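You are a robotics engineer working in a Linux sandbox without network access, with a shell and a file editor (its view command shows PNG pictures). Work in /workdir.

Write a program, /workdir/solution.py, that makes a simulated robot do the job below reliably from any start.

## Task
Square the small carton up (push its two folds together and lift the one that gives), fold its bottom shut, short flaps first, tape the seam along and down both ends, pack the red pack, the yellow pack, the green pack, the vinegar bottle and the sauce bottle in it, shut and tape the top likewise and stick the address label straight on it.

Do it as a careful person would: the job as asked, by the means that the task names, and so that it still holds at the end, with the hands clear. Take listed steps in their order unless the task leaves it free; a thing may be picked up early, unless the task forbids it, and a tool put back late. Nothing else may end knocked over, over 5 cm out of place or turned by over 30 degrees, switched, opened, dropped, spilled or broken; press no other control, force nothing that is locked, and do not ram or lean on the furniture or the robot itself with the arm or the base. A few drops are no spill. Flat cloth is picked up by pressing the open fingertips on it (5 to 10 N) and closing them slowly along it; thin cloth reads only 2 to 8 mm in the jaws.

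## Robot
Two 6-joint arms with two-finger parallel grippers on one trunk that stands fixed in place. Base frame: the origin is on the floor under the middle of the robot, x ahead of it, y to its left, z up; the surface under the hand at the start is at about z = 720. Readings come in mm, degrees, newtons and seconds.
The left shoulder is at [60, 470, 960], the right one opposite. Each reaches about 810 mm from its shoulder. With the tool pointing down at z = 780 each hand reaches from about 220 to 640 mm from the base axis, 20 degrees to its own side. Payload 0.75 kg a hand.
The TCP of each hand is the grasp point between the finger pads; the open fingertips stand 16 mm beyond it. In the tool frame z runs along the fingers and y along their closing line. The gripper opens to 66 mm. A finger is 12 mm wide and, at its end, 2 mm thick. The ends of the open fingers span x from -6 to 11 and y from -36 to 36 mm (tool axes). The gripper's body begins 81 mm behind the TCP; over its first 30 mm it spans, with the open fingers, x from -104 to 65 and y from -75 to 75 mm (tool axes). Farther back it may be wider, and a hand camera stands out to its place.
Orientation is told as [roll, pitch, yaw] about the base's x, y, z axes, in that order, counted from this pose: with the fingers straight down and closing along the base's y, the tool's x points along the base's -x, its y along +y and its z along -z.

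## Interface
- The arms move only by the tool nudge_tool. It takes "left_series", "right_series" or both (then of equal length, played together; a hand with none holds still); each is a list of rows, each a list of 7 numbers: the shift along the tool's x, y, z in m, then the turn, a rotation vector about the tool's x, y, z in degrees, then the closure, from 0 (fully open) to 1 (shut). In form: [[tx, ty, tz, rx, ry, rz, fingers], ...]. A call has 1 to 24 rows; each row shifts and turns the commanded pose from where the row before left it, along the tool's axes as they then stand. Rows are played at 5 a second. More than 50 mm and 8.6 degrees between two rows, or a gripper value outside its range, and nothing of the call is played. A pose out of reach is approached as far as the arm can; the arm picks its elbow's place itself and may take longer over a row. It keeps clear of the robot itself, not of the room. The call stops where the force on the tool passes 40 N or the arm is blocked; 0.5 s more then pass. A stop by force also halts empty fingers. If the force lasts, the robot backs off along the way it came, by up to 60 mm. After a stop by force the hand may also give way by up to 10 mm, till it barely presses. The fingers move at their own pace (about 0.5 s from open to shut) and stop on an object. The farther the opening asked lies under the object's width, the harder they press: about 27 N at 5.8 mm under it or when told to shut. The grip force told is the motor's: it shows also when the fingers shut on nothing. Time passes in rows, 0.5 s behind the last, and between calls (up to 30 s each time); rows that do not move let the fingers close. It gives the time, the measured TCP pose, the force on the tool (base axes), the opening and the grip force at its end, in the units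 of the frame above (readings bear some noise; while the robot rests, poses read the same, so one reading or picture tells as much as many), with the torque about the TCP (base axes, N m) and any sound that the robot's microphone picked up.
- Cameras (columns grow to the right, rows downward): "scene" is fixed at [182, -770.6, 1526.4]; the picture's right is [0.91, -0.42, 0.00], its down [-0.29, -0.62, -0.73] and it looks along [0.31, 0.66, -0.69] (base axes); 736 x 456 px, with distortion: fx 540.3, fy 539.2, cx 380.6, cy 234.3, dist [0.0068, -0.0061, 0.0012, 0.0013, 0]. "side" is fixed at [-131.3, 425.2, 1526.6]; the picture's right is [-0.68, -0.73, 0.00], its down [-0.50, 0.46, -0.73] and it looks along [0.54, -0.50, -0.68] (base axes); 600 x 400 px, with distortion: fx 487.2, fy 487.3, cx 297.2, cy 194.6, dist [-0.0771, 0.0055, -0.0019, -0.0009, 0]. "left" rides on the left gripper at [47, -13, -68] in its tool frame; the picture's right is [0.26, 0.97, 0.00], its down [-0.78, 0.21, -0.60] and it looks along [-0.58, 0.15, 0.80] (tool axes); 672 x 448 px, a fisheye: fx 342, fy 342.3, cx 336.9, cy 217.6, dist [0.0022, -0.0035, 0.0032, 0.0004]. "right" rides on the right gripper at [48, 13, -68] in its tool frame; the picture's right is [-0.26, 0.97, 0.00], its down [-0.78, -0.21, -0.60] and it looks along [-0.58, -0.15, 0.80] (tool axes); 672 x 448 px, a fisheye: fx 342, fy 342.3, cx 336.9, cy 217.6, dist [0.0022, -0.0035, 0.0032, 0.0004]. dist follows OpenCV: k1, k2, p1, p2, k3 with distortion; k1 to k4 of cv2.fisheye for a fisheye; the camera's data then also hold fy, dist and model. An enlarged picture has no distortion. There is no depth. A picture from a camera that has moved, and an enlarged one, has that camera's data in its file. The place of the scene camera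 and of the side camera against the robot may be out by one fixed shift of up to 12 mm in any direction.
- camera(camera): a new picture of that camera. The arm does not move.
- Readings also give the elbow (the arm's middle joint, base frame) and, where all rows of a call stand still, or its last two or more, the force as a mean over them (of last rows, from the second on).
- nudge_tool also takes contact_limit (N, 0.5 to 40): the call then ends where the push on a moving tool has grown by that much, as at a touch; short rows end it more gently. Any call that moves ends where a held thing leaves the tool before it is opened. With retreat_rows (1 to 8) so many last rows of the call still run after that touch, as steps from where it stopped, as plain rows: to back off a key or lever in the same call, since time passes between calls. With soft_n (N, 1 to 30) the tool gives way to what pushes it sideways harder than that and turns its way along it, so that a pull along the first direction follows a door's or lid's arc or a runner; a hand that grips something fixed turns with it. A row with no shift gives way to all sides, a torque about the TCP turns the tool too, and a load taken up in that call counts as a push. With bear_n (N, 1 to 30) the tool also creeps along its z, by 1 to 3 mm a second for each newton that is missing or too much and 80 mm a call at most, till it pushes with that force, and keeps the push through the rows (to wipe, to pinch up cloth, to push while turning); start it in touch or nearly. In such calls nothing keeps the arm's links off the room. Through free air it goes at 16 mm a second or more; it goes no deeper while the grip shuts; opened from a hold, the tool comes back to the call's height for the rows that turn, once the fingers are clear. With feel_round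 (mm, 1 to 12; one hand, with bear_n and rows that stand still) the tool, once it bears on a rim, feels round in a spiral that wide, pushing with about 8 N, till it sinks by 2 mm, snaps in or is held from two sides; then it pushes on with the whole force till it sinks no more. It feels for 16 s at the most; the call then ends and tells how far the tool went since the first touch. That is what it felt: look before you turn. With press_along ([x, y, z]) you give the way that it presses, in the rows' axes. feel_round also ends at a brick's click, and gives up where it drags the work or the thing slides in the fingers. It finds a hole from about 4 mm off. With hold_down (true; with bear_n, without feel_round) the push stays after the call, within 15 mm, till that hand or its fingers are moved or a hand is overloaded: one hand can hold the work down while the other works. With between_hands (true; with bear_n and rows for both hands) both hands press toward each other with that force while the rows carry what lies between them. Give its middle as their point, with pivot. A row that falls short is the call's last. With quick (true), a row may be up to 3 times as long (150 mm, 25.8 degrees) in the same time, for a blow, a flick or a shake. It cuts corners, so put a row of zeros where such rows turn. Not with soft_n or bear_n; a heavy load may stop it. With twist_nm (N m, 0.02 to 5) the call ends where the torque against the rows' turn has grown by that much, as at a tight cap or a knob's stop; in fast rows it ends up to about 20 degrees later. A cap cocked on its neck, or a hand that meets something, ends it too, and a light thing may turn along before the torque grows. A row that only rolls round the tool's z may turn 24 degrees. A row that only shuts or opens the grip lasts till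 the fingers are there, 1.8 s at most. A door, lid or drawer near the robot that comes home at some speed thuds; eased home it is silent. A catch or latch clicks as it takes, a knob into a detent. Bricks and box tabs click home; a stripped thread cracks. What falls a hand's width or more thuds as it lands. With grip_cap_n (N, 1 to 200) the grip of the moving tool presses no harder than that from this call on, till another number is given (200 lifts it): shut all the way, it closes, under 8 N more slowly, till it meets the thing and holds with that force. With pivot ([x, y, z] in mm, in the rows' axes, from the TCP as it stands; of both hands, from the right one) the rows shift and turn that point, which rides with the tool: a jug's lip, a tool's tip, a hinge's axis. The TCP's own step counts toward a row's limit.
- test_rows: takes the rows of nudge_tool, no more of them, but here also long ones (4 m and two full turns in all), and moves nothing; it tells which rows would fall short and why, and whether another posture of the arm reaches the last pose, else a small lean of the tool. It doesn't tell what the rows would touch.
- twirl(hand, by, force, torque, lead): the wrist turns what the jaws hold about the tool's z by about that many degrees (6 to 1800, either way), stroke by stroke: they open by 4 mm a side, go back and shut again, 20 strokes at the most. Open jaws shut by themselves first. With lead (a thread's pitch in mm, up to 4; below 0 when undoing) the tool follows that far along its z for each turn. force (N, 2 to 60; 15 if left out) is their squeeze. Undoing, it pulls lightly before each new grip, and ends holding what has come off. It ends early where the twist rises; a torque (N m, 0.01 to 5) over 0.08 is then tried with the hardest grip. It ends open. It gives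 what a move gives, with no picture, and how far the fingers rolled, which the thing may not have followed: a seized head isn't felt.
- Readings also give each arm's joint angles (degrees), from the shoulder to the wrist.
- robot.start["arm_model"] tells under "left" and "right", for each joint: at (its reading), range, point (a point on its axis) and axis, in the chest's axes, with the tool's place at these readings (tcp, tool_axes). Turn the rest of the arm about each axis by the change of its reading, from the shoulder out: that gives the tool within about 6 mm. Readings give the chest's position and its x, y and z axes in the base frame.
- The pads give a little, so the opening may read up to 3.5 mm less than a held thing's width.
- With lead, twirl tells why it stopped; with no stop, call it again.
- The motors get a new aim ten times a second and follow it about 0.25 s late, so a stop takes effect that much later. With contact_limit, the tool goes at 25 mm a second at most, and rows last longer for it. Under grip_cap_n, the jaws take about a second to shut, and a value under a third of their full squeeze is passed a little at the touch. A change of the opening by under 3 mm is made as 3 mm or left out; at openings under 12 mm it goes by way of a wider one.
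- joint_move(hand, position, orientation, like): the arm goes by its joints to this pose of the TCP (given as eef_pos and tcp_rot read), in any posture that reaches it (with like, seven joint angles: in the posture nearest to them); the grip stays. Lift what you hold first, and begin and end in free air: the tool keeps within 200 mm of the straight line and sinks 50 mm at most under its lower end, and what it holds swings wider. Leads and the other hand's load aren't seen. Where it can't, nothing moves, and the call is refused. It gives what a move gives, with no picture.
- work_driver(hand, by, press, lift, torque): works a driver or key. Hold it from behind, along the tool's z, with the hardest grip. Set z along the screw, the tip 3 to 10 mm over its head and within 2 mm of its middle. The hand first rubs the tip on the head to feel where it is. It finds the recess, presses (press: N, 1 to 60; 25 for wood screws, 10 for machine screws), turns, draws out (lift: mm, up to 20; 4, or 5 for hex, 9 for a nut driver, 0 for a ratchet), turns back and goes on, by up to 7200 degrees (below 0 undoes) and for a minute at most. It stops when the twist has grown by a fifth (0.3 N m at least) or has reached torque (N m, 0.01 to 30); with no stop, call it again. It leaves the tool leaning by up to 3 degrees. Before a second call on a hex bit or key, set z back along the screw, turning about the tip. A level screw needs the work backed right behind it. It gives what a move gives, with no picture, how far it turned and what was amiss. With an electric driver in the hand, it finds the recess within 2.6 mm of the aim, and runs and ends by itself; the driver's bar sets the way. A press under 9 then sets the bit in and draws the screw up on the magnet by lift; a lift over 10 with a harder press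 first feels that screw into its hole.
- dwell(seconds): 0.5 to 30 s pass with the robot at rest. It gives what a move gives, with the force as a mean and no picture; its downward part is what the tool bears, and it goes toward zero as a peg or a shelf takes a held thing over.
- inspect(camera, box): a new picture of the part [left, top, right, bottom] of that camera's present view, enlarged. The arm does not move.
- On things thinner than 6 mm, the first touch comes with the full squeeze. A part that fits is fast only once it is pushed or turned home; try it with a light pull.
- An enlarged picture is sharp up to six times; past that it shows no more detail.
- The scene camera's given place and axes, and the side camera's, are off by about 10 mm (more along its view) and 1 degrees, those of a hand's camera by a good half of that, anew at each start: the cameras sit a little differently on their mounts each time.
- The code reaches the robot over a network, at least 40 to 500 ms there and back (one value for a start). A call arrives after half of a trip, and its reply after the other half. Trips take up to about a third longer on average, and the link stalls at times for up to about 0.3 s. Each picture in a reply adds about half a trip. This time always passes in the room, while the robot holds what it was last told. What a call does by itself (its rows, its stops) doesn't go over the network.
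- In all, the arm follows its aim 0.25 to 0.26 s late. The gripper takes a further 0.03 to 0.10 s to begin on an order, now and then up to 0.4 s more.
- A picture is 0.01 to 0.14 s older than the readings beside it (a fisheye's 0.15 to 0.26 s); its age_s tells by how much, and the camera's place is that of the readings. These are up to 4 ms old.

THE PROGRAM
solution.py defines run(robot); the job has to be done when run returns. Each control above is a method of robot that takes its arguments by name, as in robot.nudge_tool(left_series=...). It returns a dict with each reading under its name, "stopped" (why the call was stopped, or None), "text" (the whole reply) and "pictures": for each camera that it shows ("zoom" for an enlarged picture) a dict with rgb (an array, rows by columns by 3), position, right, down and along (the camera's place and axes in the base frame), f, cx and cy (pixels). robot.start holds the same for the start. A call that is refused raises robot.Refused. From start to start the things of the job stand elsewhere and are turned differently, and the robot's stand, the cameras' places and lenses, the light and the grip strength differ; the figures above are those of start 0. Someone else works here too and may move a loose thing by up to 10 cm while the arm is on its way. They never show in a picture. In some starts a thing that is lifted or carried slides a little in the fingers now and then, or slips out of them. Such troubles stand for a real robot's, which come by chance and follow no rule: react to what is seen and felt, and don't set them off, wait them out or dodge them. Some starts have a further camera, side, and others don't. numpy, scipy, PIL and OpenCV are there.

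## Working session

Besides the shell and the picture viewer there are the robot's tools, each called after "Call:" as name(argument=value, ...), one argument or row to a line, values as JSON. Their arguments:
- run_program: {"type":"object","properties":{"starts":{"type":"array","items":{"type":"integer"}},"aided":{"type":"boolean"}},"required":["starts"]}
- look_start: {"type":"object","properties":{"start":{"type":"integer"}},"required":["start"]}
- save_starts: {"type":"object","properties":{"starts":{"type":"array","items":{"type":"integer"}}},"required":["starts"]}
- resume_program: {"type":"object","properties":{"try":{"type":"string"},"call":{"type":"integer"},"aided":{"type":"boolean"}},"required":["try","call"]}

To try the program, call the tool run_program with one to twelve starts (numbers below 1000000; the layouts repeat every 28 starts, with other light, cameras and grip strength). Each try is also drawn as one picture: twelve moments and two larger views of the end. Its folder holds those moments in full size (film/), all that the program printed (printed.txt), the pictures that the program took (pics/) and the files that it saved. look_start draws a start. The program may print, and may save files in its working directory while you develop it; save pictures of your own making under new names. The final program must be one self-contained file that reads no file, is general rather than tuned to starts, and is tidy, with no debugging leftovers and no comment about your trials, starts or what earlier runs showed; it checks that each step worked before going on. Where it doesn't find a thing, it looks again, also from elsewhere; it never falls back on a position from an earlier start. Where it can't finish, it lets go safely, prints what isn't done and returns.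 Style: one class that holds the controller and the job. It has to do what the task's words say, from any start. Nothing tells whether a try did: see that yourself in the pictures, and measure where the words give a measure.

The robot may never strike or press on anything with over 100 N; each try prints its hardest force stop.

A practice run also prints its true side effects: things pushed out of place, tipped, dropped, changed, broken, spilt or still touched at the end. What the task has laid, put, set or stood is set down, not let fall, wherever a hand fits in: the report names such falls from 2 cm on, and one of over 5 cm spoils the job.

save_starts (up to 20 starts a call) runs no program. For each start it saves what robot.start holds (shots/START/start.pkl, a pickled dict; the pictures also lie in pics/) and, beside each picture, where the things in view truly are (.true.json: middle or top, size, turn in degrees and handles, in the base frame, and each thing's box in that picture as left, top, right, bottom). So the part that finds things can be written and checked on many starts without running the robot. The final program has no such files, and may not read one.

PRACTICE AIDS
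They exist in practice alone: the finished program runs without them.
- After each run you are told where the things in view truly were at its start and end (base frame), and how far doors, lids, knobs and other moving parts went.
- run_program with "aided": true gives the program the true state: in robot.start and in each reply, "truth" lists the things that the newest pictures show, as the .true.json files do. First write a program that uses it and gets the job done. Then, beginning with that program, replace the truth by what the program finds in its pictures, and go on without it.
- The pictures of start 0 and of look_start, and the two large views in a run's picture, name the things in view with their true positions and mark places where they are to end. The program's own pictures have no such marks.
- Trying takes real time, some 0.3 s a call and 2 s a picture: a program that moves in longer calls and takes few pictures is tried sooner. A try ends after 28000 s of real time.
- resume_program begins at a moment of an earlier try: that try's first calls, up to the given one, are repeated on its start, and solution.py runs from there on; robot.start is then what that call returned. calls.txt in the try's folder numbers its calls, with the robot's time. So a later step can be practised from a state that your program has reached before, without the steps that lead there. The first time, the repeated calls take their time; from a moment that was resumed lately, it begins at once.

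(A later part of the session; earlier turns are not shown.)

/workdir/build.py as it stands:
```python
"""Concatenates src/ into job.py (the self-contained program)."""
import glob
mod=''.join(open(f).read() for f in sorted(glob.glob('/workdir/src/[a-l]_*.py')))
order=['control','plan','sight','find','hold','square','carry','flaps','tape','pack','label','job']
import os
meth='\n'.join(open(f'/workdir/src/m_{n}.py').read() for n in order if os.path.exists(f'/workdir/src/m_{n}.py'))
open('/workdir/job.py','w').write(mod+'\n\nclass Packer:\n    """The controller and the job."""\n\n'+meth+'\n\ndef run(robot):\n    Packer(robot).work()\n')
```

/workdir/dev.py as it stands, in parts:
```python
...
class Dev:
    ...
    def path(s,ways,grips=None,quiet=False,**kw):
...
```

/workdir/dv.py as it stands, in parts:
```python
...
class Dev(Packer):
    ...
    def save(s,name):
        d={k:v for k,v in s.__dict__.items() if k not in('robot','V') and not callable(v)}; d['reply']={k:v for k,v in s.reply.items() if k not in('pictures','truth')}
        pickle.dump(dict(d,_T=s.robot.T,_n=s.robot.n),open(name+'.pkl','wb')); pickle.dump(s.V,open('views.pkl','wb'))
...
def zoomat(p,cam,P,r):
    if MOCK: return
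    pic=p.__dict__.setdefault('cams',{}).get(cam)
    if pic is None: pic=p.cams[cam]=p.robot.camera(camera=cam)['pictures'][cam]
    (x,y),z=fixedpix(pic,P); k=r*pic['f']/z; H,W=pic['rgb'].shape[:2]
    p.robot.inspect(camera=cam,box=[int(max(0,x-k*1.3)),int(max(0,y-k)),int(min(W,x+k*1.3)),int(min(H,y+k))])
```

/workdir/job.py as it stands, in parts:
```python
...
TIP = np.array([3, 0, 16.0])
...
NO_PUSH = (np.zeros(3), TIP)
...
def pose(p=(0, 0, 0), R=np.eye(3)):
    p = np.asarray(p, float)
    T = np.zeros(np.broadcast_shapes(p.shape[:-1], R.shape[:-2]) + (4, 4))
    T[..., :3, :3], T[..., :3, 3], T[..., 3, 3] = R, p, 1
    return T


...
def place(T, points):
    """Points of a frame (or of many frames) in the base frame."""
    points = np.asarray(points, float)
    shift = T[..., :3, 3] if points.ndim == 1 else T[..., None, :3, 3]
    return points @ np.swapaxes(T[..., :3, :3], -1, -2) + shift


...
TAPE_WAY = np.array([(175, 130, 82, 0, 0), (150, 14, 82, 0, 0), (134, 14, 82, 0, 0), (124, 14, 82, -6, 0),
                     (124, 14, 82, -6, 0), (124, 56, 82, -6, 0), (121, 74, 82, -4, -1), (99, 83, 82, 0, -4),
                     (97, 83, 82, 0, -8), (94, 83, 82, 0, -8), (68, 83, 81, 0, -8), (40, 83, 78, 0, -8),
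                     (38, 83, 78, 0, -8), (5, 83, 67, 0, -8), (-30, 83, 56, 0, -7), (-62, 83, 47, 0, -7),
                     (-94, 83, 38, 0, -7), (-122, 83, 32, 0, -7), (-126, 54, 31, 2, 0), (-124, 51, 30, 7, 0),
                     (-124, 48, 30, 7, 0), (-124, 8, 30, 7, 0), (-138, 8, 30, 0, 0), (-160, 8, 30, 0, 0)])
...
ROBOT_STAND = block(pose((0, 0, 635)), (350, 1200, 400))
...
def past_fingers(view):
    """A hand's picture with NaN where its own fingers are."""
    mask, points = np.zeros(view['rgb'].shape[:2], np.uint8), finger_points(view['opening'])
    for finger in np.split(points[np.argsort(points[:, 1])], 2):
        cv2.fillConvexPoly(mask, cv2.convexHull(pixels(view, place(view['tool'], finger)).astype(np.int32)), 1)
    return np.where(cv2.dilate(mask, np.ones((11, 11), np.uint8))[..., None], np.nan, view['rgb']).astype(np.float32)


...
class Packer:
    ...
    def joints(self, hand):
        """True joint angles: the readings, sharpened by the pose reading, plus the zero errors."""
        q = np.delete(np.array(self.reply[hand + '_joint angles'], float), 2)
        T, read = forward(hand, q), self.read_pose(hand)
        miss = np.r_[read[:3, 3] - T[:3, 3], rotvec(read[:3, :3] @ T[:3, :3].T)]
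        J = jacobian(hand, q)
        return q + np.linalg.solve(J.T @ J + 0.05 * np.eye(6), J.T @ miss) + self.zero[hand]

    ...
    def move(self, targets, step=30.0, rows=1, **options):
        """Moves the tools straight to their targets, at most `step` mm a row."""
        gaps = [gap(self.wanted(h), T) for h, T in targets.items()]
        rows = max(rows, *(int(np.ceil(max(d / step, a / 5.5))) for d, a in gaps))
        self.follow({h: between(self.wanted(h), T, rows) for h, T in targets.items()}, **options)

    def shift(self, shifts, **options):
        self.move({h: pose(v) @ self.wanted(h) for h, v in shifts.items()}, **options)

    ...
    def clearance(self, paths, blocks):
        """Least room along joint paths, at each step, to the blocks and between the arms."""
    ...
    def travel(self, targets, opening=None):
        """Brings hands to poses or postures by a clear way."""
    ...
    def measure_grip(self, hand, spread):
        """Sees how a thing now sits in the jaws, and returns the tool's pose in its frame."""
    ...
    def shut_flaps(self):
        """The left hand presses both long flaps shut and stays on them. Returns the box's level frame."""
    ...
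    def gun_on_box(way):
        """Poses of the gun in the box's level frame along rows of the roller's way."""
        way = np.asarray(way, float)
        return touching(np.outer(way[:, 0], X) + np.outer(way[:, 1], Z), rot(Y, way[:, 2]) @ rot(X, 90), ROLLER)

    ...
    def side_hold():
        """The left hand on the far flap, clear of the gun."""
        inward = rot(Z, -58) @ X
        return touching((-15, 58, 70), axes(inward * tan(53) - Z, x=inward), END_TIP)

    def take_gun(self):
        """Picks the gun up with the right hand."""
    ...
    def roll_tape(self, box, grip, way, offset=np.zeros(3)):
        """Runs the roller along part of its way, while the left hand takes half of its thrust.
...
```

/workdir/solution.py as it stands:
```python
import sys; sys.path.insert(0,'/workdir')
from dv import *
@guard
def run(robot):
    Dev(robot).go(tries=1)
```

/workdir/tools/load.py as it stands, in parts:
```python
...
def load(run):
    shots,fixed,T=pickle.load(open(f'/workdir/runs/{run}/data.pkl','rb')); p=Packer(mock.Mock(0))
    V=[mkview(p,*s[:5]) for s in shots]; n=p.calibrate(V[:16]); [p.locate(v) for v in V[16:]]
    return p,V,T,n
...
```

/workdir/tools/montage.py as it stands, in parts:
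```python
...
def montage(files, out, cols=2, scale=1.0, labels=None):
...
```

```bash
cd /workdir; cat tools/montage.py tools/draw.py tools/data.py; cat runs/093_start0/calls.txt | sed -n '268,286p' | cut -c1-250; ls runs/093_start0/pics | tail -5
```

```text
import sys
from PIL import Image, ImageDraw
def montage(files, out, cols=2, scale=1.0, labels=None):
    ims=[Image.open(f).convert('RGB') if isinstance(f,str) else Image.fromarray(f) for f in files]
    ims=[i.resize((int(i.width*scale),int(i.height*scale)),Image.LANCZOS) for i in ims]
    w=max(i.width for i in ims);h=max(i.height for i in ims)
    rows=(len(ims)+cols-1)//cols
    M=Image.new('RGB',(w*cols,h*rows))
    for k,i in enumerate(ims):
        d=ImageDraw.Draw(i)
        t=labels[k] if labels else (files[k][-40:] if isinstance(files[k],str) else str(k))
        d.rectangle([0,0,6*len(t)+4,12],fill=(0,0,0)); d.text((2,0),t,fill=(255,255,0))
        M.paste(i,((k%cols)*w,(k//cols)*h))
    M.save(out)
if __name__=='__main__':
    montage(sys.argv[4:],sys.argv[1],int(sys.argv[2]),float(sys.argv[3]))
import sys; sys.path.insert(0,'/workdir')
from dv import *
def overlay(v,model,k=2,pad=25,size=None):
    parts=[p for _,p in model]; part,a,b,sh=outline(parts,v['pose'][:3,3]); C=np.concatenate(parts); uv=pixels(v,C[a]+sh*(C[b]-C[a]))
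    H,W=v['rgb'].shape[:2]; lo=np.clip(uv.min(0)-pad,0,[W-8,H-8]).astype(int); hi=np.clip(uv.max(0)+pad,lo+8,[W,H]).astype(int)
    if size: k=size/max(hi-lo)
    im=cv2.resize(v['rgb'][lo[1]:hi[1],lo[0]:hi[0]],None,fx=k,fy=k,interpolation=cv2.INTER_CUBIC)
    for p in ((uv-lo+.5)*k-.5): cv2.circle(im,tuple((p*4).round().astype(int).tolist()),4,(0,0,255),-1,cv2.LINE_AA,2)
    return im
def placed(name,T): return [(c,place(T,p)) for c,p in MODELS[name]]
def shown(v,T,name):
    uv=pixels(v,place(T,np.concatenate([p for _,p in MODELS[name]]))); return np.mean(~np.isnan(sample(v['image'],uv)[:,0]))
import sys,pickle,glob,warnings; sys.path.insert(0,'/workdir'); sys.path.insert(0,'/workdir/tools')
from dv import *
SURVEYS=['cal/v0.pkl','cal/v1.pkl','cal/v7.pkl']+sorted(glob.glob('/workdir/runs/*/survey.pkl'))
def surveys():
    for f in SURVEYS:
        z,m,V,T=pickle.load(open(f if f[0]=='/' else '/workdir/'+f,'rb')); yield f.replace('/workdir/runs/','').replace('/survey.pkl',''),z,m,V,T
268 526.0 s nudge_tool
269 528.0 s nudge_tool
270 529.5 s nudge_tool
271 531.1 s nudge_tool
272 533.1 s nudge_tool
273 535.3 s nudge_tool
274 537.1 s nudge_tool
275 538.9 s nudge_tool
276 540.7 s nudge_tool
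277 542.5 s nudge_tool
278 544.0 s nudge_tool
279 545.6 s nudge_tool
280 547.6 s nudge_tool
281 549.2 s nudge_tool
282 550.8 s nudge_tool
283 552.5 s nudge_tool
268_right.png
274_left.json
274_left.png
289_right.json
289_right.png
```

```bash
cd /workdir; cat runs/058_start13/log.txt | cut -c1-200; sed -n 1,80p runs/058_start13/solution.py | cut -c1-220; python3 tools/montage.py view/m.png 2 1 runs/093_start12/pics/319_*.png runs/093_start12/pics/320_*.png runs/093_start0/film/11_553s.png
```

```text
     fbf:51.0 ftf:1.2 rbf:87.0 rtf:-0.0 rw:89.9 [([329.0, -167.0, 864.0], -32.0, 90)]
     fbf:51.0 ftf:1.2 rbf:87.0 rtf:-0.0 rw:89.9 [([329.0, -167.0, 864.0], -32.0, 90)]
[ 370.  -101.5  864. ] [ 0.8 -0.5  0. ]
left margin 35.11438587343858 [ 70.7  32.8  54.1 -28.5  61.2  45.3] [ 70.7  34.9  68.7 -34.9  47.   56.1]
t288 l p[ 339.8  -83.5 1048.4] e[-2.6  0.7  0.4] er[0.3 0.1 0.1] F[-1.6  5.3 -0.9] w66.0 g0 q[ 71  33  54 -28  62  45]
 t295  l e[-0.  -0.2 -1.3] F[-2.  -0.9 22.1] r e[2.6 0.5 5.2] F[ 2.4  1.1 -6.4] | short 90.0 90.0 long 90.3 87.4 shear 89.9 at [ 368.  -104.5] -32.0 90
t305 r p[ 573.2 -228.4 1192.7] e[1.1 2.1 3. ] er[ 0.1 -0.1 -0.6] F[ 0.8  1.3 -2.1] w21.8 g31 q[ 19  28  31  17  85 -37]
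before t308 roller [141.2  -4.1  17.1] err [-0.5  1.8 -2.9] F [ 3.4  5.8 -2.6] w 21.8 box [ 368.  -104.5  864. ] -32.0 90 [90.3, 87.7] gun [ 31.7   6.8 144.9] 
touch t310 roller [118.1  -3.2  19.4] err [-2.3  3.5 -0.5] F [ 5.7  5.8 -4. ] w 21.8 box [ 368.  -104.5  864. ] -32.0 90 [90.3, 87.7] gun [ 29.4   8.9 145.6] 
press t311 roller [114.5  -3.1  19.1] err [-6.9  4.  -0.8] F [ 7.3  4.1 -3.3] w 21.8 box [ 368.  -104.5  864. ] -32.0 90 [90.3, 87.7] gun [ 29.4   8.8 145.9]  rip
up t313 roller [113.3  -1.9  40.4] err [-9.5  5.7  0.5] F [ 4.5  1.5 -6.6] w 21.8 box [ 368.  -104.5  864. ] -32.0 90 [90.3, 87.7] gun [ 29.   10.2 146.6]  rip
edge t315 roller [112.5  -0.7  69. ] err [-10.3   5.6   2.2] F [ 3.3 -1.3 -6.1] w 21.8 box [ 368.  -104.5  864. ] -32.0 90 [90.3, 87.7] gun [ 28.4   9.3 147. ]  rip
30 t316 roller [109.3  -1.4  75.6] err [-9.4  4.8  1.2] F [ 3.   0.2 -3.2] w 21.8 box [ 368.  -104.5  864. ] -32.0 90 [90.3, 87.7] gun [ 31.3   8.7 146.4]  rip
60 t317 roller [108.1  -4.1  76.4] err [-5.2  3.4 -2.8] F [ 3.2  3.  -2.4] w 21.8 box [ 368.  -104.5  864. ] -32.0 90 [90.3, 87.7] gun [ 31.3   9.5 146.6] 
90 t319 roller [111.4 -12.9  70.3] err [  5.   -1.  -10.9] F [ 4.1  5.3 -1.8] w 21.8 box [ 368.  -104.5  864. ] -32.0 90 [90.3, 87.7] gun [ 31.8  12.3 146.7] 
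along t322 roller [47.9 -4.4 80.1] err [-2.7  2.7 -2. ] F [0.2 3.8 1.8] w 22.4 box [ 368.  -104.5  864. ] -32.0 90 [90.3, 88.5] gun [  7.5  10.2 152.9]  rip
left off t324 roller [49.1 -5.  80.4] err [-1.7  2.1 -1.7] F [-0.1  2.8  0.9] w 22.1 box [ 369. -103.  864.] -32.0 90 [90.3, 88.5] gun [  6.8   9.9 152.6] 
left side t328 roller [49.7 -5.7 80.3] err [-0.6  1.7 -1.7] F [ 0.9  2.7 -0.5] w 22.1 box [ 366.5 -107.5  864. ] -32.0 90 [90.2, 88.9] gun [  6.7   9.8 152.7] 
along t332 roller [-36.1  -8.4  73.8] err [-3.1 -0.2 -7. ] F [ 1.1 -4.5 -4. ] w 21.8 box [ 366.5 -107.5  864. ] -32.0 90 [90.2, 89.4] gun [-37.3  12.5 150.2]  rip, rip
end t336 roller [-122.6  -11.5   69. ] err [ -4.5  -2.8 -10.3] F [ 3.7 -4.  -5.4] w 21.8 box [ 366.5 -107.5  864. ] -32.0 90 [90.1, 89.5] gun [-85.7  12.6 132. ]  snap
30 t337 roller [-117.3   -7.4   70.9] err [ 7.1  2.1 -5.6] F [ 4.3 -3.6 -5.1] w 21.8 box [ 366.5 -107.5  864. ] -32.0 90 [90.1, 89.5] gun [-90.9  12.1 129.1] 
60 t339 roller [-111.7   -5.8   71.4] err [16.9  5.5 -0.9] F [ 4.3 -3.7 -4.5] w 21.8 box [ 366.5 -107.5  864. ] -32.0 90 [90.1, 89.5] gun [-96.   13.2 125.6] 
90 t340 roller [-109.1   -2.5   70.8] err [20.9  8.   4.9] F [ 4.2 -4.1 -4.9] w 21.8 box [ 366.5 -107.5  864. ] -32.0 90 [90.1, 89.5] gun [-100.1   12.5  123.2] 
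down t342 roller [-102.6    1.3   66.6] err [19.8  9.4 14.7] F [-2.2 -0.6  5. ] w 21.8 box [ 366.5 -107.5  864. ] -32.0 90 [90.1, 89.5] gun [-108.2   11.2  116.4] 
down t343 roller [-99.1   2.6  52.7] err [19.1 10.5 20.2] F [-0.9 -0.   8.8] w 23.1 box [ 366.5 -107.5  864. ] -32.0 90 [90.0, 89.6] gun [-114.2   11.9  116.3] 
38 t345 roller [-96.3   4.9  54.2] err [19.9 10.1 23. ] F [-4.3  3.9  6.5] w 23.1 box [ 366.5 -107.5  864. ] -32.0 90 [90.0, 89.7] gun [-97.2  10.2 129.8] 
46 t346 roller [-92.3   7.6  56.8] err [21.9  9.4 27. ] F [-4.1  3.4 10.7] w 23.1 box [ 366.5 -107.5  864. ] -32.0 90 [90.0, 89.8] gun [-77.9   7.9 141.2] 
54 t348 roller [-91.8  10.3  59.7] err [21.9  8.7 32.3] F [-4.2  1.5 14.6] w 23.4 box [ 366.5 -107.5  864. ] -32.0 90 [90.0, 90.0] gun [-56.8   4.6 149.3] 
62 t349 roller [-92.4  12.7  63.7] err [19.4  6.3 37.8] F [-4.   0.1 16.3] w 23.4 box [ 367.  -107.5  864. ] -32.0 90 [90.0, 90.1] gun [-35.4   1.  154.3] 
off t352 roller [-180.1    0.4   35.9] err [-6.   2.   7.1] F [ 0.2 -0.9 -2.5] w 21.4 box [ 367.  -107.5  864. ] -32.0 90 [89.9, 90.2] gun [-18.9   6.5 150.1] 
import sys,os; sys.path.insert(0,'/workdir')
from gunlib import *
def run(robot):
    tolog(); d=Bot(robot,pickle.load(open('/workdir/st054.pkl','rb'))[0]); look(d); look(d,'side')
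    c,U,W=boxpose(d); print(c,U); m=-U; top=c+Z*70
    hold(d,c,U)
    for k in('scene','side'): CAMS[k]=robot.camera(camera=k)['pictures'][k]
    def G(u,z,e): return gunpose(top+U*u+Z*z-W*6,e,m)
    glide(d,'right',*G(230,70,82),free=False,say=1); d.to(right=G(170,0,82),free=False)
    def see(tag,z=False):
        d.cam('side'); gsay(d,c,U,tag)
        if z: d.zoomat('side',roller(d),45); d.zoomat('scene',roller(d),45)
    wt=Z*3.7
    d.to(right=G(160,-50,82),free=False); d.to(right=G(142,-50,82),free=False); see('before')
    d.to(right=G(118,-50,82),free=False,n=5,push={'right':m*4+wt}); see('touch')
    d.to(right=G(118,-50,82),free=False,n=3,push={'right':m*8+wt}); see('press')
    d.to(right=G(118,-30,82),free=False,n=5); see('up',1)
    d.to(right=G(118,-3,82),free=False,n=5); see('edge')
    for a in (30,60,90):
        t=np.radians(a); d.to(right=G(105+13*np.cos(t),13*np.sin(t)-2,82),free=False,n=3,push={'right':(m*np.cos(t)-Z*np.sin(t))*8+wt}); see(a)
    d.to(right=G(50,12,72),free=False,step=8,push={'right':-Z*5}); see('along',1)
    d.by(left=Z*25,free=False,push={'left':Z*0},step=10); see('left off')
    d.to(left=sidehold(c,U,25),free=False); d.to(left=sidehold(c,U),free=False,step=8,push={'left':-Z*15}); see('left side')
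    d.to(right=G(-30,12,55),free=False,step=10); see('along')
    d.to(right=G(-115,12,36),free=False,step=10); see('end',1)
    for a in (30,60,90):
        t=np.radians(a); d.to(right=G(-115-13*np.sin(t),13*np.cos(t)-2,36-a/15),free=False,n=3,push={'right':(-m*np.sin(t)-Z*np.cos(t))*7+wt}); see(a)
    d.to(right=G(-128,-25,30),free=False,step=8); see('down')
    d.to(right=G(-128,-50,30),free=False,step=8); see('down',1)
    pickle.dump((d.state(),),open('/workdir/st058.pkl','wb'))
    for e in (38,46,54,62):
        d.to(right=G(-128,-50,e),free=False,n=3); see(e,e in(46,62))
    d.to(right=G(-170,-40,62),free=False,step=8,push={'right':wt}); see('off',1)Traceback (most recent call last):
  File "/workdir/tools/montage.py", line 16, in <module>
    montage(sys.argv[4:],sys.argv[1],int(sys.argv[2]),float(sys.argv[3]))
    ~~~~~~~^^^^^^^^^^^^^^^^^^^^^^^^^^^^^^^^^^^^^^^^^^^^^^^^^^^^^^^^^^^^^^
  File "/workdir/tools/montage.py", line 4, in montage
    ims=[Image.open(f).convert('RGB') if isinstance(f,str) else Image.fromarray(f) for f in files]
         ~~~~~~~~~~^^^
    fp = builtins.open(filename, "rb")
FileNotFoundError: [Errno 2] No such file or directory: 'runs/093_start12/pics/319_*.png'
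```

```bash
cd /workdir; ls runs/093_start12/pics | grep png | tr '\n' ' '; python3 -c "
import pickle
V=pickle.load(open('runs/093_start12/views.pkl','rb')); print([(v['n'],v['hand'][0]) for v in V])"; grep -c camera runs/093_start12/calls.txt; cat runs/093_start12/printed.txt | head
```

```text
000_left.png 000_right.png 000_scene.png 000_side.png 004_left.png 005_right.png 010_left.png 011_right.png 017_left.png 018_right.png 023_left.png 024_right.png 029_left.png 030_right.png 035_left.png 036_right.png 041_left.png 042_right.png 047_left.png 048_right.png 055_left.png 056_right.png 068_left.png 069_right.png 076_left.png 077_right.png 122_left.png 123_right.png 128_left.png 129_right.png 149_left.png 150_right.png 154_left.png 155_right.png 179_left.png 180_right.png 186_left.png 187_right.png 265_left.png 266_right.png 272_right.png 281_right.png 289_left.png 300_right.png 358_left.png 359_right.png 365_left.png 366_right.png 388_left.png 389_right.png 393_left.png 394_right.png 415_left.png 416_right.png 420_left.png 433_left.png 451_right.png 463_left.png 473_right.png 485_right.png 491_left.png 503_left.png 516_right.png 527_left.png 536_right.png 547_right.png 552_left.png 566_left.png 581_right.png 592_left.png 601_right.png 612_right.png 617_left.png 631_left.png 644_right.png [(4, 'l'), (5, 'r'), (9, 'l'), (10, 'r'), (15, 'l'), (16, 'r'), (20, 'l'), (21, 'r'), (25, 'l'), (26, 'r'), (30, 'l'), (31, 'r'), (35, 'l'), (36, 'r'), (40, 'l'), (41, 'r'), (47, 'l'), (48, 'r'), (57, 'l'), (58, 'r'), (64, 'l'), (65, 'r'), (102, 'l'), (103, 'r'), (107, 'l'), (108, 'r'), (126, 'l'), (127, 'r'), (130, 'l'), (131, 'r'), (153, 'l'), (154, 'r'), (159, 'l'), (160, 'r'), (232, 'l'), (233, 'r'), (238, 'r'), (247, 'r'), (254, 'l'), (265, 'r'), (319, 'l'), (320, 'r'), (325, 'l'),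 (326, 'r'), (347, 'l'), (348, 'r'), (352, 'l'), (353, 'r'), (373, 'l'), (374, 'r'), (378, 'l'), (390, 'l'), (407, 'r'), (419, 'l'), (429, 'r'), (440, 'r'), (446, 'l'), (458, 'l'), (470, 'r'), (481, 'l'), (489, 'r'), (500, 'r'), (505, 'l'), (518, 'l'), (533, 'r'), (544, 'l'), (552, 'r'), (563, 'r'), (568, 'l'), (581, 'l'), (594, 'r')]
71
```

```bash
cd /workdir; cat > tools/rv.py <<'E'
import sys,pickle,glob; sys.path.insert(0,'/workdir'); sys.path.insert(0,'/workdir/tools')
from dv import *
from PIL import Image
from montage import montage
def rundir(r): return sorted(glob.glob(f'/workdir/runs/{r}*'))[0] if '/' not in r else r
def files(r): return [f for f in sorted(glob.glob(rundir(r)+'/pics/*.png'),key=lambda f:int(f.split('/')[-1].split('_')[0])) if '/000_' not in f and ('left' in f or 'right' in f)]
def runviews(r,ns=None):
    V=pickle.load(open(rundir(r)+'/views.pkl','rb')); F=files(r); F=F[len(F)-len(V):] if len(F)>len(V) and V[0]['n']>5 else F; out={}
    for v,f in zip(V,F):
        if ns is None or v['n'] in ns:
            v['file']=f; v['rgb']=np.array(Image.open(f).convert('RGB')); v['image']=past_fingers(v); out[v['n']]=v
    return out
if __name__=='__main__':
    ns=[int(a) for a in sys.argv[4:]]; V=runviews(sys.argv[1],ns); montage([V[n]['rgb'] for n in ns],'/workdir/view/m.png',int(sys.argv[2]),float(sys.argv[3]),[str(n) for n in ns])
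E
python3 tools/rv.py 093_start12 2 1 319 320 325 326
```

```text
(no output)
```

View /workdir/view/m.png

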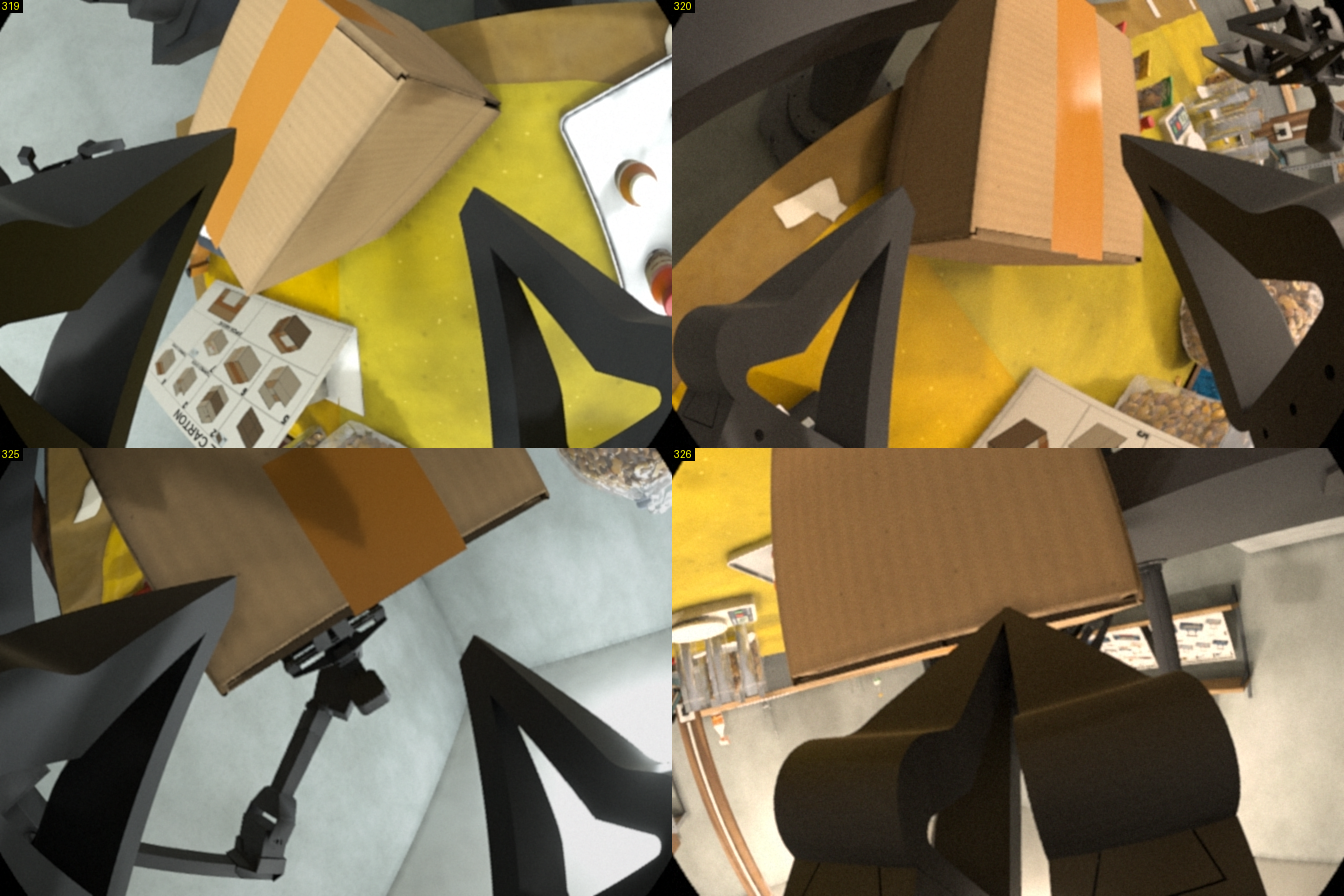

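View /workdir/runs/093_start0/film/11_553s.png

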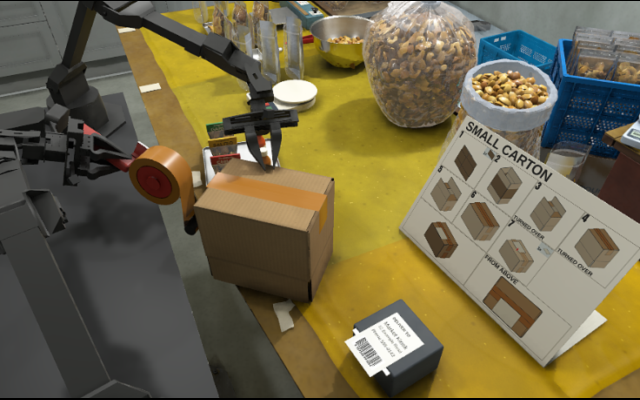

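```bash
cd /workdir; python3 - <<'E'
import pickle,numpy as np
from dv import *
d=pickle.load(open('runs/093_start0/sx.pkl','rb'))
print(d['reply']['text'])
print(d['things']['box'])
print(d['_T']['red tape gun'])
print(d['_T']['small carton'])
print([k for k in d['_T']])
E
cat runs/093_start0/printed.txt | cut -c1-300
```

```text
t: 552.5
left_eef_pos: [389.6, -37.3, 935.4]
left_tcp_rot: [-0.9, 49.9, 74.9]
left_force: [-2.2, 0.8, 1.7]
left_moment: [-0.09, -0.08, 0.05]
left_width: 16.0
left_gripper_force: 0.1
left_joint angles: [44.4, 37.4, 0.0, 71.7, 53.9, 54.7, 93.3]
left_elbow: [223.9, 309.0, 1162.2]
right_eef_pos: [138.7, 84.8, 946.7]
right_tcp_rot: [-65.8, -10.4, 79.5]
right_force: [0.2, -4.8, -3.6]
right_moment: [0.21, 0.2, -0.08]
right_width: 22.8
right_gripper_force: 26.9
right_joint angles: [100.2, 57.9, 0.0, 40.2, -63.6, 101.2, 25.4]
right_elbow: [9.1, -189.2, 1068.9]
right joints allow a turn about the tool's z of: [150.0, -200.0]
chest position: [-0.1, 0.0, 960.2]
chest axes: [[1.0, 0.0, 0.0], [0.0, 1.0, 0.0], [0.0, 0.0, 1.0]]
stops so far: 1, the hardest at 40 N
stopped in row 4 (right hand): the force on the tool passed its limit at 40 N (the readings are from after the stop); the commanded pose is now the measured one
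[[   0.7   -0.7    0.   370. ]
 [  -0.7   -0.7    0.  -101.9]
 [  -0.    -0.    -1.   864.2]
 [   0.     0.     0.     1. ]]
{'name': 'red tape gun', 'centre': [170.0, 55.0, 944.0], 'size': [307.0, 125.0, 58.0], 'yaw': -44.0, 'tilt': 85, 'foot_top_z': [810.0, 1079.0], 'handles': [[105.0, 116.0, 978.0]]}
{'name': 'small carton', 'centre': [316.0, -157.0, 864.0], 'size': [220.0, 136.0, 4.0], 'yaw': -43.0, 'tilt': 90, 'foot_top_z': [796.0, 932.0]}
['small carton', 'red pack', 'small carton inside', 'yellow pack', 'green pack', 'vinegar bottle', 'sauce bottle', 'address label', 'small carton left bottom flap', 'small carton front bottom flap', 'small carton back bottom flap', 'small carton left wall', 'small carton right bottom flap', 'sampler tray', 'small carton back wall', 'small carton left top flap', 'bench scale tare button', 'bench scale power button', 'small carton back top flap', 'small carton front top flap', 'small carton right top flap', 'label feeder', 'red tape gun', 'small carton right wall']
```

```bash
cd /workdir; cat > solution.py <<'E'
from dv import *
class D(Dev):
    def tape_seam(s):
        s.take_gun()
        box = s.shut_flaps()
        s.travel({'right': box @ s.gun_on_box(TAPE_WAY)[0] @ s.taken['right'][2]})
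        grip = s.measure_grip('right', (3, 1, 3, 0.5, 3, 0.5))
        offset = s.roll_tape(box, grip, TAPE_WAY[1:12])
        s.shift({'left': 8 * Z}, rows=4, push={'left': NO_PUSH})
        s.shift({'left': 30 * Z}, opening={'left': 16})
        s.travel({'left': pose(35 * Z) @ box @ s.side_hold()})
        s.move({'left': box @ s.side_hold()}, rows=5)
        s.move({'left': box @ s.side_hold()}, rows=3, push={'left': (-20 * Z, TIP)})
        offset=s.roll_tape(box, grip, TAPE_WAY[12:22], offset)
        s.save('e'); P=place(box,(-125,0,35))
        for row in [(-124,8,30,7,0),(-124,8,38,7,0),(-124,8,46,7,0),(-125,8,52,7,0),(-127,8,57,7,0),(-140,8,57,0,0),(-160,8,57,0,0),(-190,8,57,0,0),(-190,60,57,0,0)]:
            s.roll_tape(box,grip,np.array([row]),offset); zoomat(s,'side',P,80)
            print('room',s.clearance({'right':s.joints('right')},[ROBOT_STAND]))
@guard
def run(robot):
    D(robot,'/workdir/runs/093_start0/s4.pkl').tape_seam()
E
```

```text
(no output)
```

Call:
resume_program(
  try="093_start0",
  call=223,
  aided=true,
)

```text
start 0: the program crashed; ended at 440 s after 0 calls; force stops 0; side effects: none; picture: runs/094_start0/film.png
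truly, at the start (base frame, mm): small carton middle [460.0, -76.0, 722.0], turned -87.0 degrees; red pack middle [355.0, 174.0, 782.0], turned -14.0 degrees; small carton inside top [398.0, -80.0, 798.0], turned -87.0 degrees; yellow pack middle [370.0, 247.0, 782.0], turned -11.0 degrees; green pack middle [384.0, 321.0, 782.0], turned -8.0 degrees; vinegar bottle middle [454.0, 185.0, 772.0], turned -11.0 degrees; sauce bottle middle [472.0, 274.0, 772.0], turned -11.0 degrees; address label middle [460.0, -409.0, 795.0], turned -84.0 degrees; small carton left bottom flap middle [356.0, -47.0, 728.0], turned to 0.0 degrees (shut 90.0, open 0.0); small carton front bottom flap middle [354.0, -82.0, 722.0], turned to 0.0 degrees (shut 90.0, open 0.0); small carton back bottom flap middle [363.0, -232.0, 731.0], turned to 0.0 degrees (shut 90.0, open 0.0); small carton left wall middle [458.0, -41.0, 728.0], turned to 2.0 degrees (shut 90.0, open 0.0); small carton right bottom flap middle [369.0, -267.0, 724.0], turned to -0.0 degrees (shut 90.0, open 0.0); sampler tray middle [409.0, 240.0, 727.0], turned -11.0 degrees; small carton back wall middle [469.0, -226.0, 731.0], turned to 178.0 degrees (shut 90.0, open 0.0); small carton left top flap middle [560.0, -35.0, 728.0], turned to 0.0 degrees (shut 90.0, open 0.0)
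truly, at the end (base frame, mm): small carton middle [316.0, -157.0, 864.0], turned -43.0 degrees; red pack middle [355.0, 174.0, 782.0], turned -14.0 degrees; small carton inside top [369.0, -101.0, 926.0], turned -43.0 degrees; yellow pack middle [370.0, 247.0, 782.0], turned -11.0 degrees; green pack middle [384.0, 321.0, 782.0], turned -8.0 degrees; vinegar bottle middle [454.0, 185.0, 772.0], turned -11.0 degrees; sauce bottle middle [472.0, 274.0, 772.0], turned -11.0 degrees; address label middle [460.0, -409.0, 795.0], turned -84.0 degrees; small carton back bottom flap middle [401.0, -66.0, 956.0], turned to 51.4 degrees (shut 90.0, open 0.0); small carton front bottom flap middle [336.0, -136.0, 958.0], turned to 48.3 degrees (shut 90.0, open 0.0); small carton right bottom flap middle [423.0, -151.0, 930.0], turned to 86.9 degrees (shut 90.0, open 0.0); small carton left bottom flap middle [315.0, -51.0, 930.0], turned to 87.2 degrees (shut 90.0, open 0.0); small carton right wall middle [451.0, -177.0, 864.0], turned to 90.1 degrees (shut 90.0, open 0.0); small carton back wall middle [421.0, -45.0, 864.0], turned to 89.9 degrees (shut 90.0, open 0.0); small carton left wall middle [287.0, -25.0, 864.0], turned to 90.1 degrees (shut 90.0, open 0.0); small carton right top flap middle [450.0, -177.0, 762.0], turned to -0.0 degrees (shut 90.0, open 0.0)
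truly, parts that move: small carton left bottom flap turns from 90 (shut) to 0 (open) degrees: 0 at the start, 0 to 99.4 on the way, 87.2 at the end; small carton front bottom flap turns from 90 (shut) to 0 (open) degrees: 0 at the start, 0 to 90.3 on the way, 48.3 at the end; small carton back bottom flap turns from 90 (shut) to 0 (open) degrees: 0 at the start, 0 to 90.3 on the way, 51.4 at the end; small carton left wall turns from 90 (shut) to 0 (open) degrees: 2 at the start, 2 to 135 on the way, 90.1 at the end; small carton right bottom flap turns from 90 (shut) to 0 (open) degrees: -0 at the start, -0 to 99.3 on the way, 86.9 at the end; small carton back wall turns from 90 (shut) to 0 (open) degrees: 178 at the start, 45 to 178 on the way, 89.9 at the end; small carton left top flap turns from 90 (shut) to 0 (open) degrees: 0 at the start, 0 to 0 on the way, 0 at the end; bench scale tare button slides from 0 (shut) to 2 (open) mm: -0 at the start, -0 to -0 on the way, -0 at the end
Traceback (most recent call last):
  File "solution.py", line 1, in <module>
    from dv import *
ModuleNotFoundError: No module named 'dv'
```

```bash
cd /workdir; sed -i "1i import sys; sys.path.insert(0,'/workdir')" solution.py; cat > tools/sol <<'E'
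#!/bin/bash
# usage: tools/sol < body   (dev solution with header)
cd /workdir; python3 build.py; (echo "import sys; sys.path.insert(0,'/workdir')"; echo "from dv import *"; cat) > solution.py; python3 -m py_compile solution.py job.py dv.py
E
chmod +x tools/sol
```

```text
(no output)
```

Call:
resume_program(
  try="093_start0",
  call=223,
  aided=true,
)

```text
start 0: the program ran to its end; ended at 570 s after 78 calls; force stops 0; side effects: sampler back bottom is still touched; post gun is still touched; picture: runs/095_start0/film.png
truly, at the start (base frame, mm): small carton middle [460.0, -76.0, 722.0], turned -87.0 degrees; red pack middle [355.0, 174.0, 782.0], turned -14.0 degrees; small carton inside top [398.0, -80.0, 798.0], turned -87.0 degrees; yellow pack middle [370.0, 247.0, 782.0], turned -11.0 degrees; green pack middle [384.0, 321.0, 782.0], turned -8.0 degrees; vinegar bottle middle [454.0, 185.0, 772.0], turned -11.0 degrees; sauce bottle middle [472.0, 274.0, 772.0], turned -11.0 degrees; address label middle [460.0, -409.0, 795.0], turned -84.0 degrees; small carton left bottom flap middle [356.0, -47.0, 728.0], turned to 0.0 degrees (shut 90.0, open 0.0); small carton front bottom flap middle [354.0, -82.0, 722.0], turned to 0.0 degrees (shut 90.0, open 0.0); small carton back bottom flap middle [363.0, -232.0, 731.0], turned to 0.0 degrees (shut 90.0, open 0.0); small carton left wall middle [458.0, -41.0, 728.0], turned to 2.0 degrees (shut 90.0, open 0.0); small carton right bottom flap middle [369.0, -267.0, 724.0], turned to -0.0 degrees (shut 90.0, open 0.0); sampler tray middle [409.0, 240.0, 727.0], turned -11.0 degrees; small carton back wall middle [469.0, -226.0, 731.0], turned to 178.0 degrees (shut 90.0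, open 0.0); small carton left top flap middle [560.0, -35.0, 728.0], turned to 0.0 degrees (shut 90.0, open 0.0)
truly, at the end (base frame, mm): small carton middle [316.0, -158.0, 864.0], turned -43.0 degrees; red pack middle [355.0, 174.0, 782.0], turned -14.0 degrees; small carton inside top [368.0, -102.0, 926.0], turned -43.0 degrees; yellow pack middle [370.0, 247.0, 782.0], turned -11.0 degrees; green pack middle [384.0, 321.0, 782.0], turned -8.0 degrees; vinegar bottle middle [454.0, 185.0, 772.0], turned -11.0 degrees; sauce bottle middle [472.0, 274.0, 772.0], turned -11.0 degrees; address label middle [460.0, -409.0, 795.0], turned -84.0 degrees; small carton back bottom flap middle [395.0, -73.0, 932.0], turned to 90.3 degrees (shut 90.0, open 0.0); red tape gun middle [209.0, 53.0, 1070.0], turned -42.0 degrees; small carton back wall middle [421.0, -45.0, 864.0], turned to 90.1 degrees (shut 90.0, open 0.0); small carton left bottom flap middle [315.0, -51.0, 928.0], turned to 90.0 degrees (shut 90.0, open 0.0); small carton front bottom flap middle [342.0, -130.0, 932.0], turned to 90.2 degrees (shut 90.0, open 0.0); small carton right bottom flap middle [423.0, -152.0, 928.0], turned to 90.0 degrees (shut 90.0, open 0.0); small carton left wall middle [287.0, -25.0, 864.0], turned to 89.9 degrees (shut 90.0, open 0.0); small carton right wall middle [451.0, -178.0, 864.0], turned to 89.9 degrees (shut 90.0, open 0.0)
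truly, parts that move: small carton left bottom flap turns from 90 (shut) to 0 (open) degrees: 0 at the start, 0 to 90 on the way, 90 at the end; small carton front bottom flap turns from 90 (shut) to 0 (open) degrees: 0 at the start, 0 to 90.3 on the way, 90.2 at the end; small carton back bottom flap turns from 90 (shut) to 0 (open) degrees: 0 at the start, 0 to 90.3 on the way, 90.3 at the end; small carton left wall turns from 90 (shut) to 0 (open) degrees: 2 at the start, 2 to 90.1 on the way, 89.9 at the end; small carton right bottom flap turns from 90 (shut) to 0 (open) degrees: -0 at the start, -0 to 90 on the way, 90 at the end; small carton back wall turns from 90 (shut) to 0 (open) degrees: 178 at the start, 89.9 to 178 on the way, 90.1 at the end; small carton left top flap turns from 90 (shut) to 0 (open) degrees: 0 at the start, 0 to 0 on the way, 0 at the end; small carton right wall turns from 90 (shut) to 0 (open) degrees: 90.1 at the start, 89.8 to 90.1 on the way, 89.9 at the end
```

```bash
cd /workdir; tail -28 runs/095_start0/log.txt | cut -c1-200; ls runs/095_start0/pics | grep zoom | grep png;  python3 tools/montage.py view/m.png 3 0.7 runs/095_start0/pics/*zoom*.png
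```

```text
      273 [38 83 78  0 -8] [-7.  0.  5.] roller [37.5  0.  88.2] F [ 1 -3  0] w 22.0 | bf:90 rw:90 c[316, -158, 864] -43 90 heard: rip
      274 [ 5 83 67  0 -8] [-7.  0.  6.] roller [-4.7 -0.3 87.3] F [ 3 -3  1] w 21.6 | bf:90 rw:90 c[316, -158, 864] -43 90 heard: rip
      275 [-30  83  56   0  -7] [-7.  0.  6.] roller [-42.6  -0.3  85.8] F [ 3 -4  0] w 21.6 | bf:90 rw:90 c[316, -158, 864] -43 90 heard: rip
      276 [-62  83  47   0  -7] [-7.  0.  6.] roller [-75.5  -0.6  84.4] F [ 4 -5  0] w 21.6 | bf:90 rw:90 c[316, -158, 864] -43 90 heard: rip
      277 [-94  83  38   0  -7] [-7.  0.  7.] roller [-107.5   -0.1   82.7] F [ 5 -4  0] w 21.6 | bf:90 rw:90 c[316, -158, 864] -43 90 heard: rip
      278 [-122   83   32    0   -7] [-7.  0.  7.] roller [-146.5   -1.1   66.1] F [ 6 -5 -5] w 21.6 | bf:90 rw:90 c[316, -158, 864] -43 90
      279 [-126   54   31    2    0] [-7.  0.  7.] roller [-131.6   -1.    57.7] F [-10   7  -4] w 21.6 | bf:90 rw:90 c[316, -158, 864] -43 90 heard: rip
      280 [-124   51   30    7    0] [-2. -0.  7.] roller [-121.1   -0.4   63.6] F [-14   8  -2] w 23.2 | bf:90 rw:90 c[316, -158, 864] -43 90 heard: rip
      281 [-124   48   30    7    0] [-0. -0.  7.] roller [-120.8   -0.7   60.9] F [-16   6  -3] w 23.2 | bf:90 rw:90 c[316, -158, 864] -43 90
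      282 [-124    8   30    7    0] [ 1. -0.  7.] roller [-119.8   -1.1   18.8] F [-8  2 -4] w 23.2 | bf:90 rw:90 c[316, -158, 864] -43 90 heard: rip
      283 [-124    8   30    7    0] [ 1. -0.  7.] roller [-119.9   -1.6   19.3] F [-14   6  -4] w 23.2 | bf:90 rw:90 c[316, -158, 864] -43 90
room 82.30216348132139
      286 [-124    8   38    7    0] [ 2. -0.  7.] roller [-116.9   -2.4   21. ] F [-13   6  -4] w 23.2 | bf:90 rw:90 c[316, -158, 864] -43 90
room 87.9816042675071
      288 [-124    8   46    7    0] [ 3. -0.  7.] roller [-114.9   -2.7   23.5] F [-13   6  -4] w 23.2 | bf:90 rw:90 c[316, -158, 864] -43 90 heard: snap
room 94.24192548982677
      290 [-125    8   52    7    0] [ 2. -0.  7.] roller [-115.1   -1.2   29.2] F [-13   4   0] w 23.2 | bf:90 rw:90 c[316, -158, 864] -43 90
room 97.01174104483295
      292 [-127    8   57    7    0] [ 1. -0.  7.] roller [-117.4   -0.9   30.6] F [-12   6   2] w 23.2 | bf:90 rw:90 c[316, -158, 864] -43 90
room 92.32921650686492
      294 [-140    8   57    0    0] [ 1. -0.  7.] roller [-138.9   -0.    18.4] F [ 4 -5 -6] w 22.8 | bf:90 rw:90 c[316, -158, 864] -43 90
room 77.64788340916259
      296 [-160    8   57    0    0] [ 1. -0.  7.] roller [-159.5    0.    18.5] F [ 4 -4 -5] w 22.4 | bf:90 rw:90 c[316, -158, 864] -43 90
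room 64.15142901217934
      298 [-190    8   57    0    0] [ 1. -0.  7.] roller [-190.2   -0.8   18.3] F [ 5 -5 -5] w 22.4 | bf:90 rw:90 c[316, -158, 864] -43 90
room 45.28085595356912
      300 [-190   60   57    0    0] [ 1. -0.  7.] roller [-190.1   -1.1   70. ] F [ 2 -3 -6] w 22.4 | bf:90 rw:90 c[316, -158, 864] -43 90
room 88.74053328299789
325_zoom.png
327_zoom.png
329_zoom.png
331_zoom.png
333_zoom.png
335_zoom.png
337_zoom.png
339_zoom.png
341_zoom.png
```

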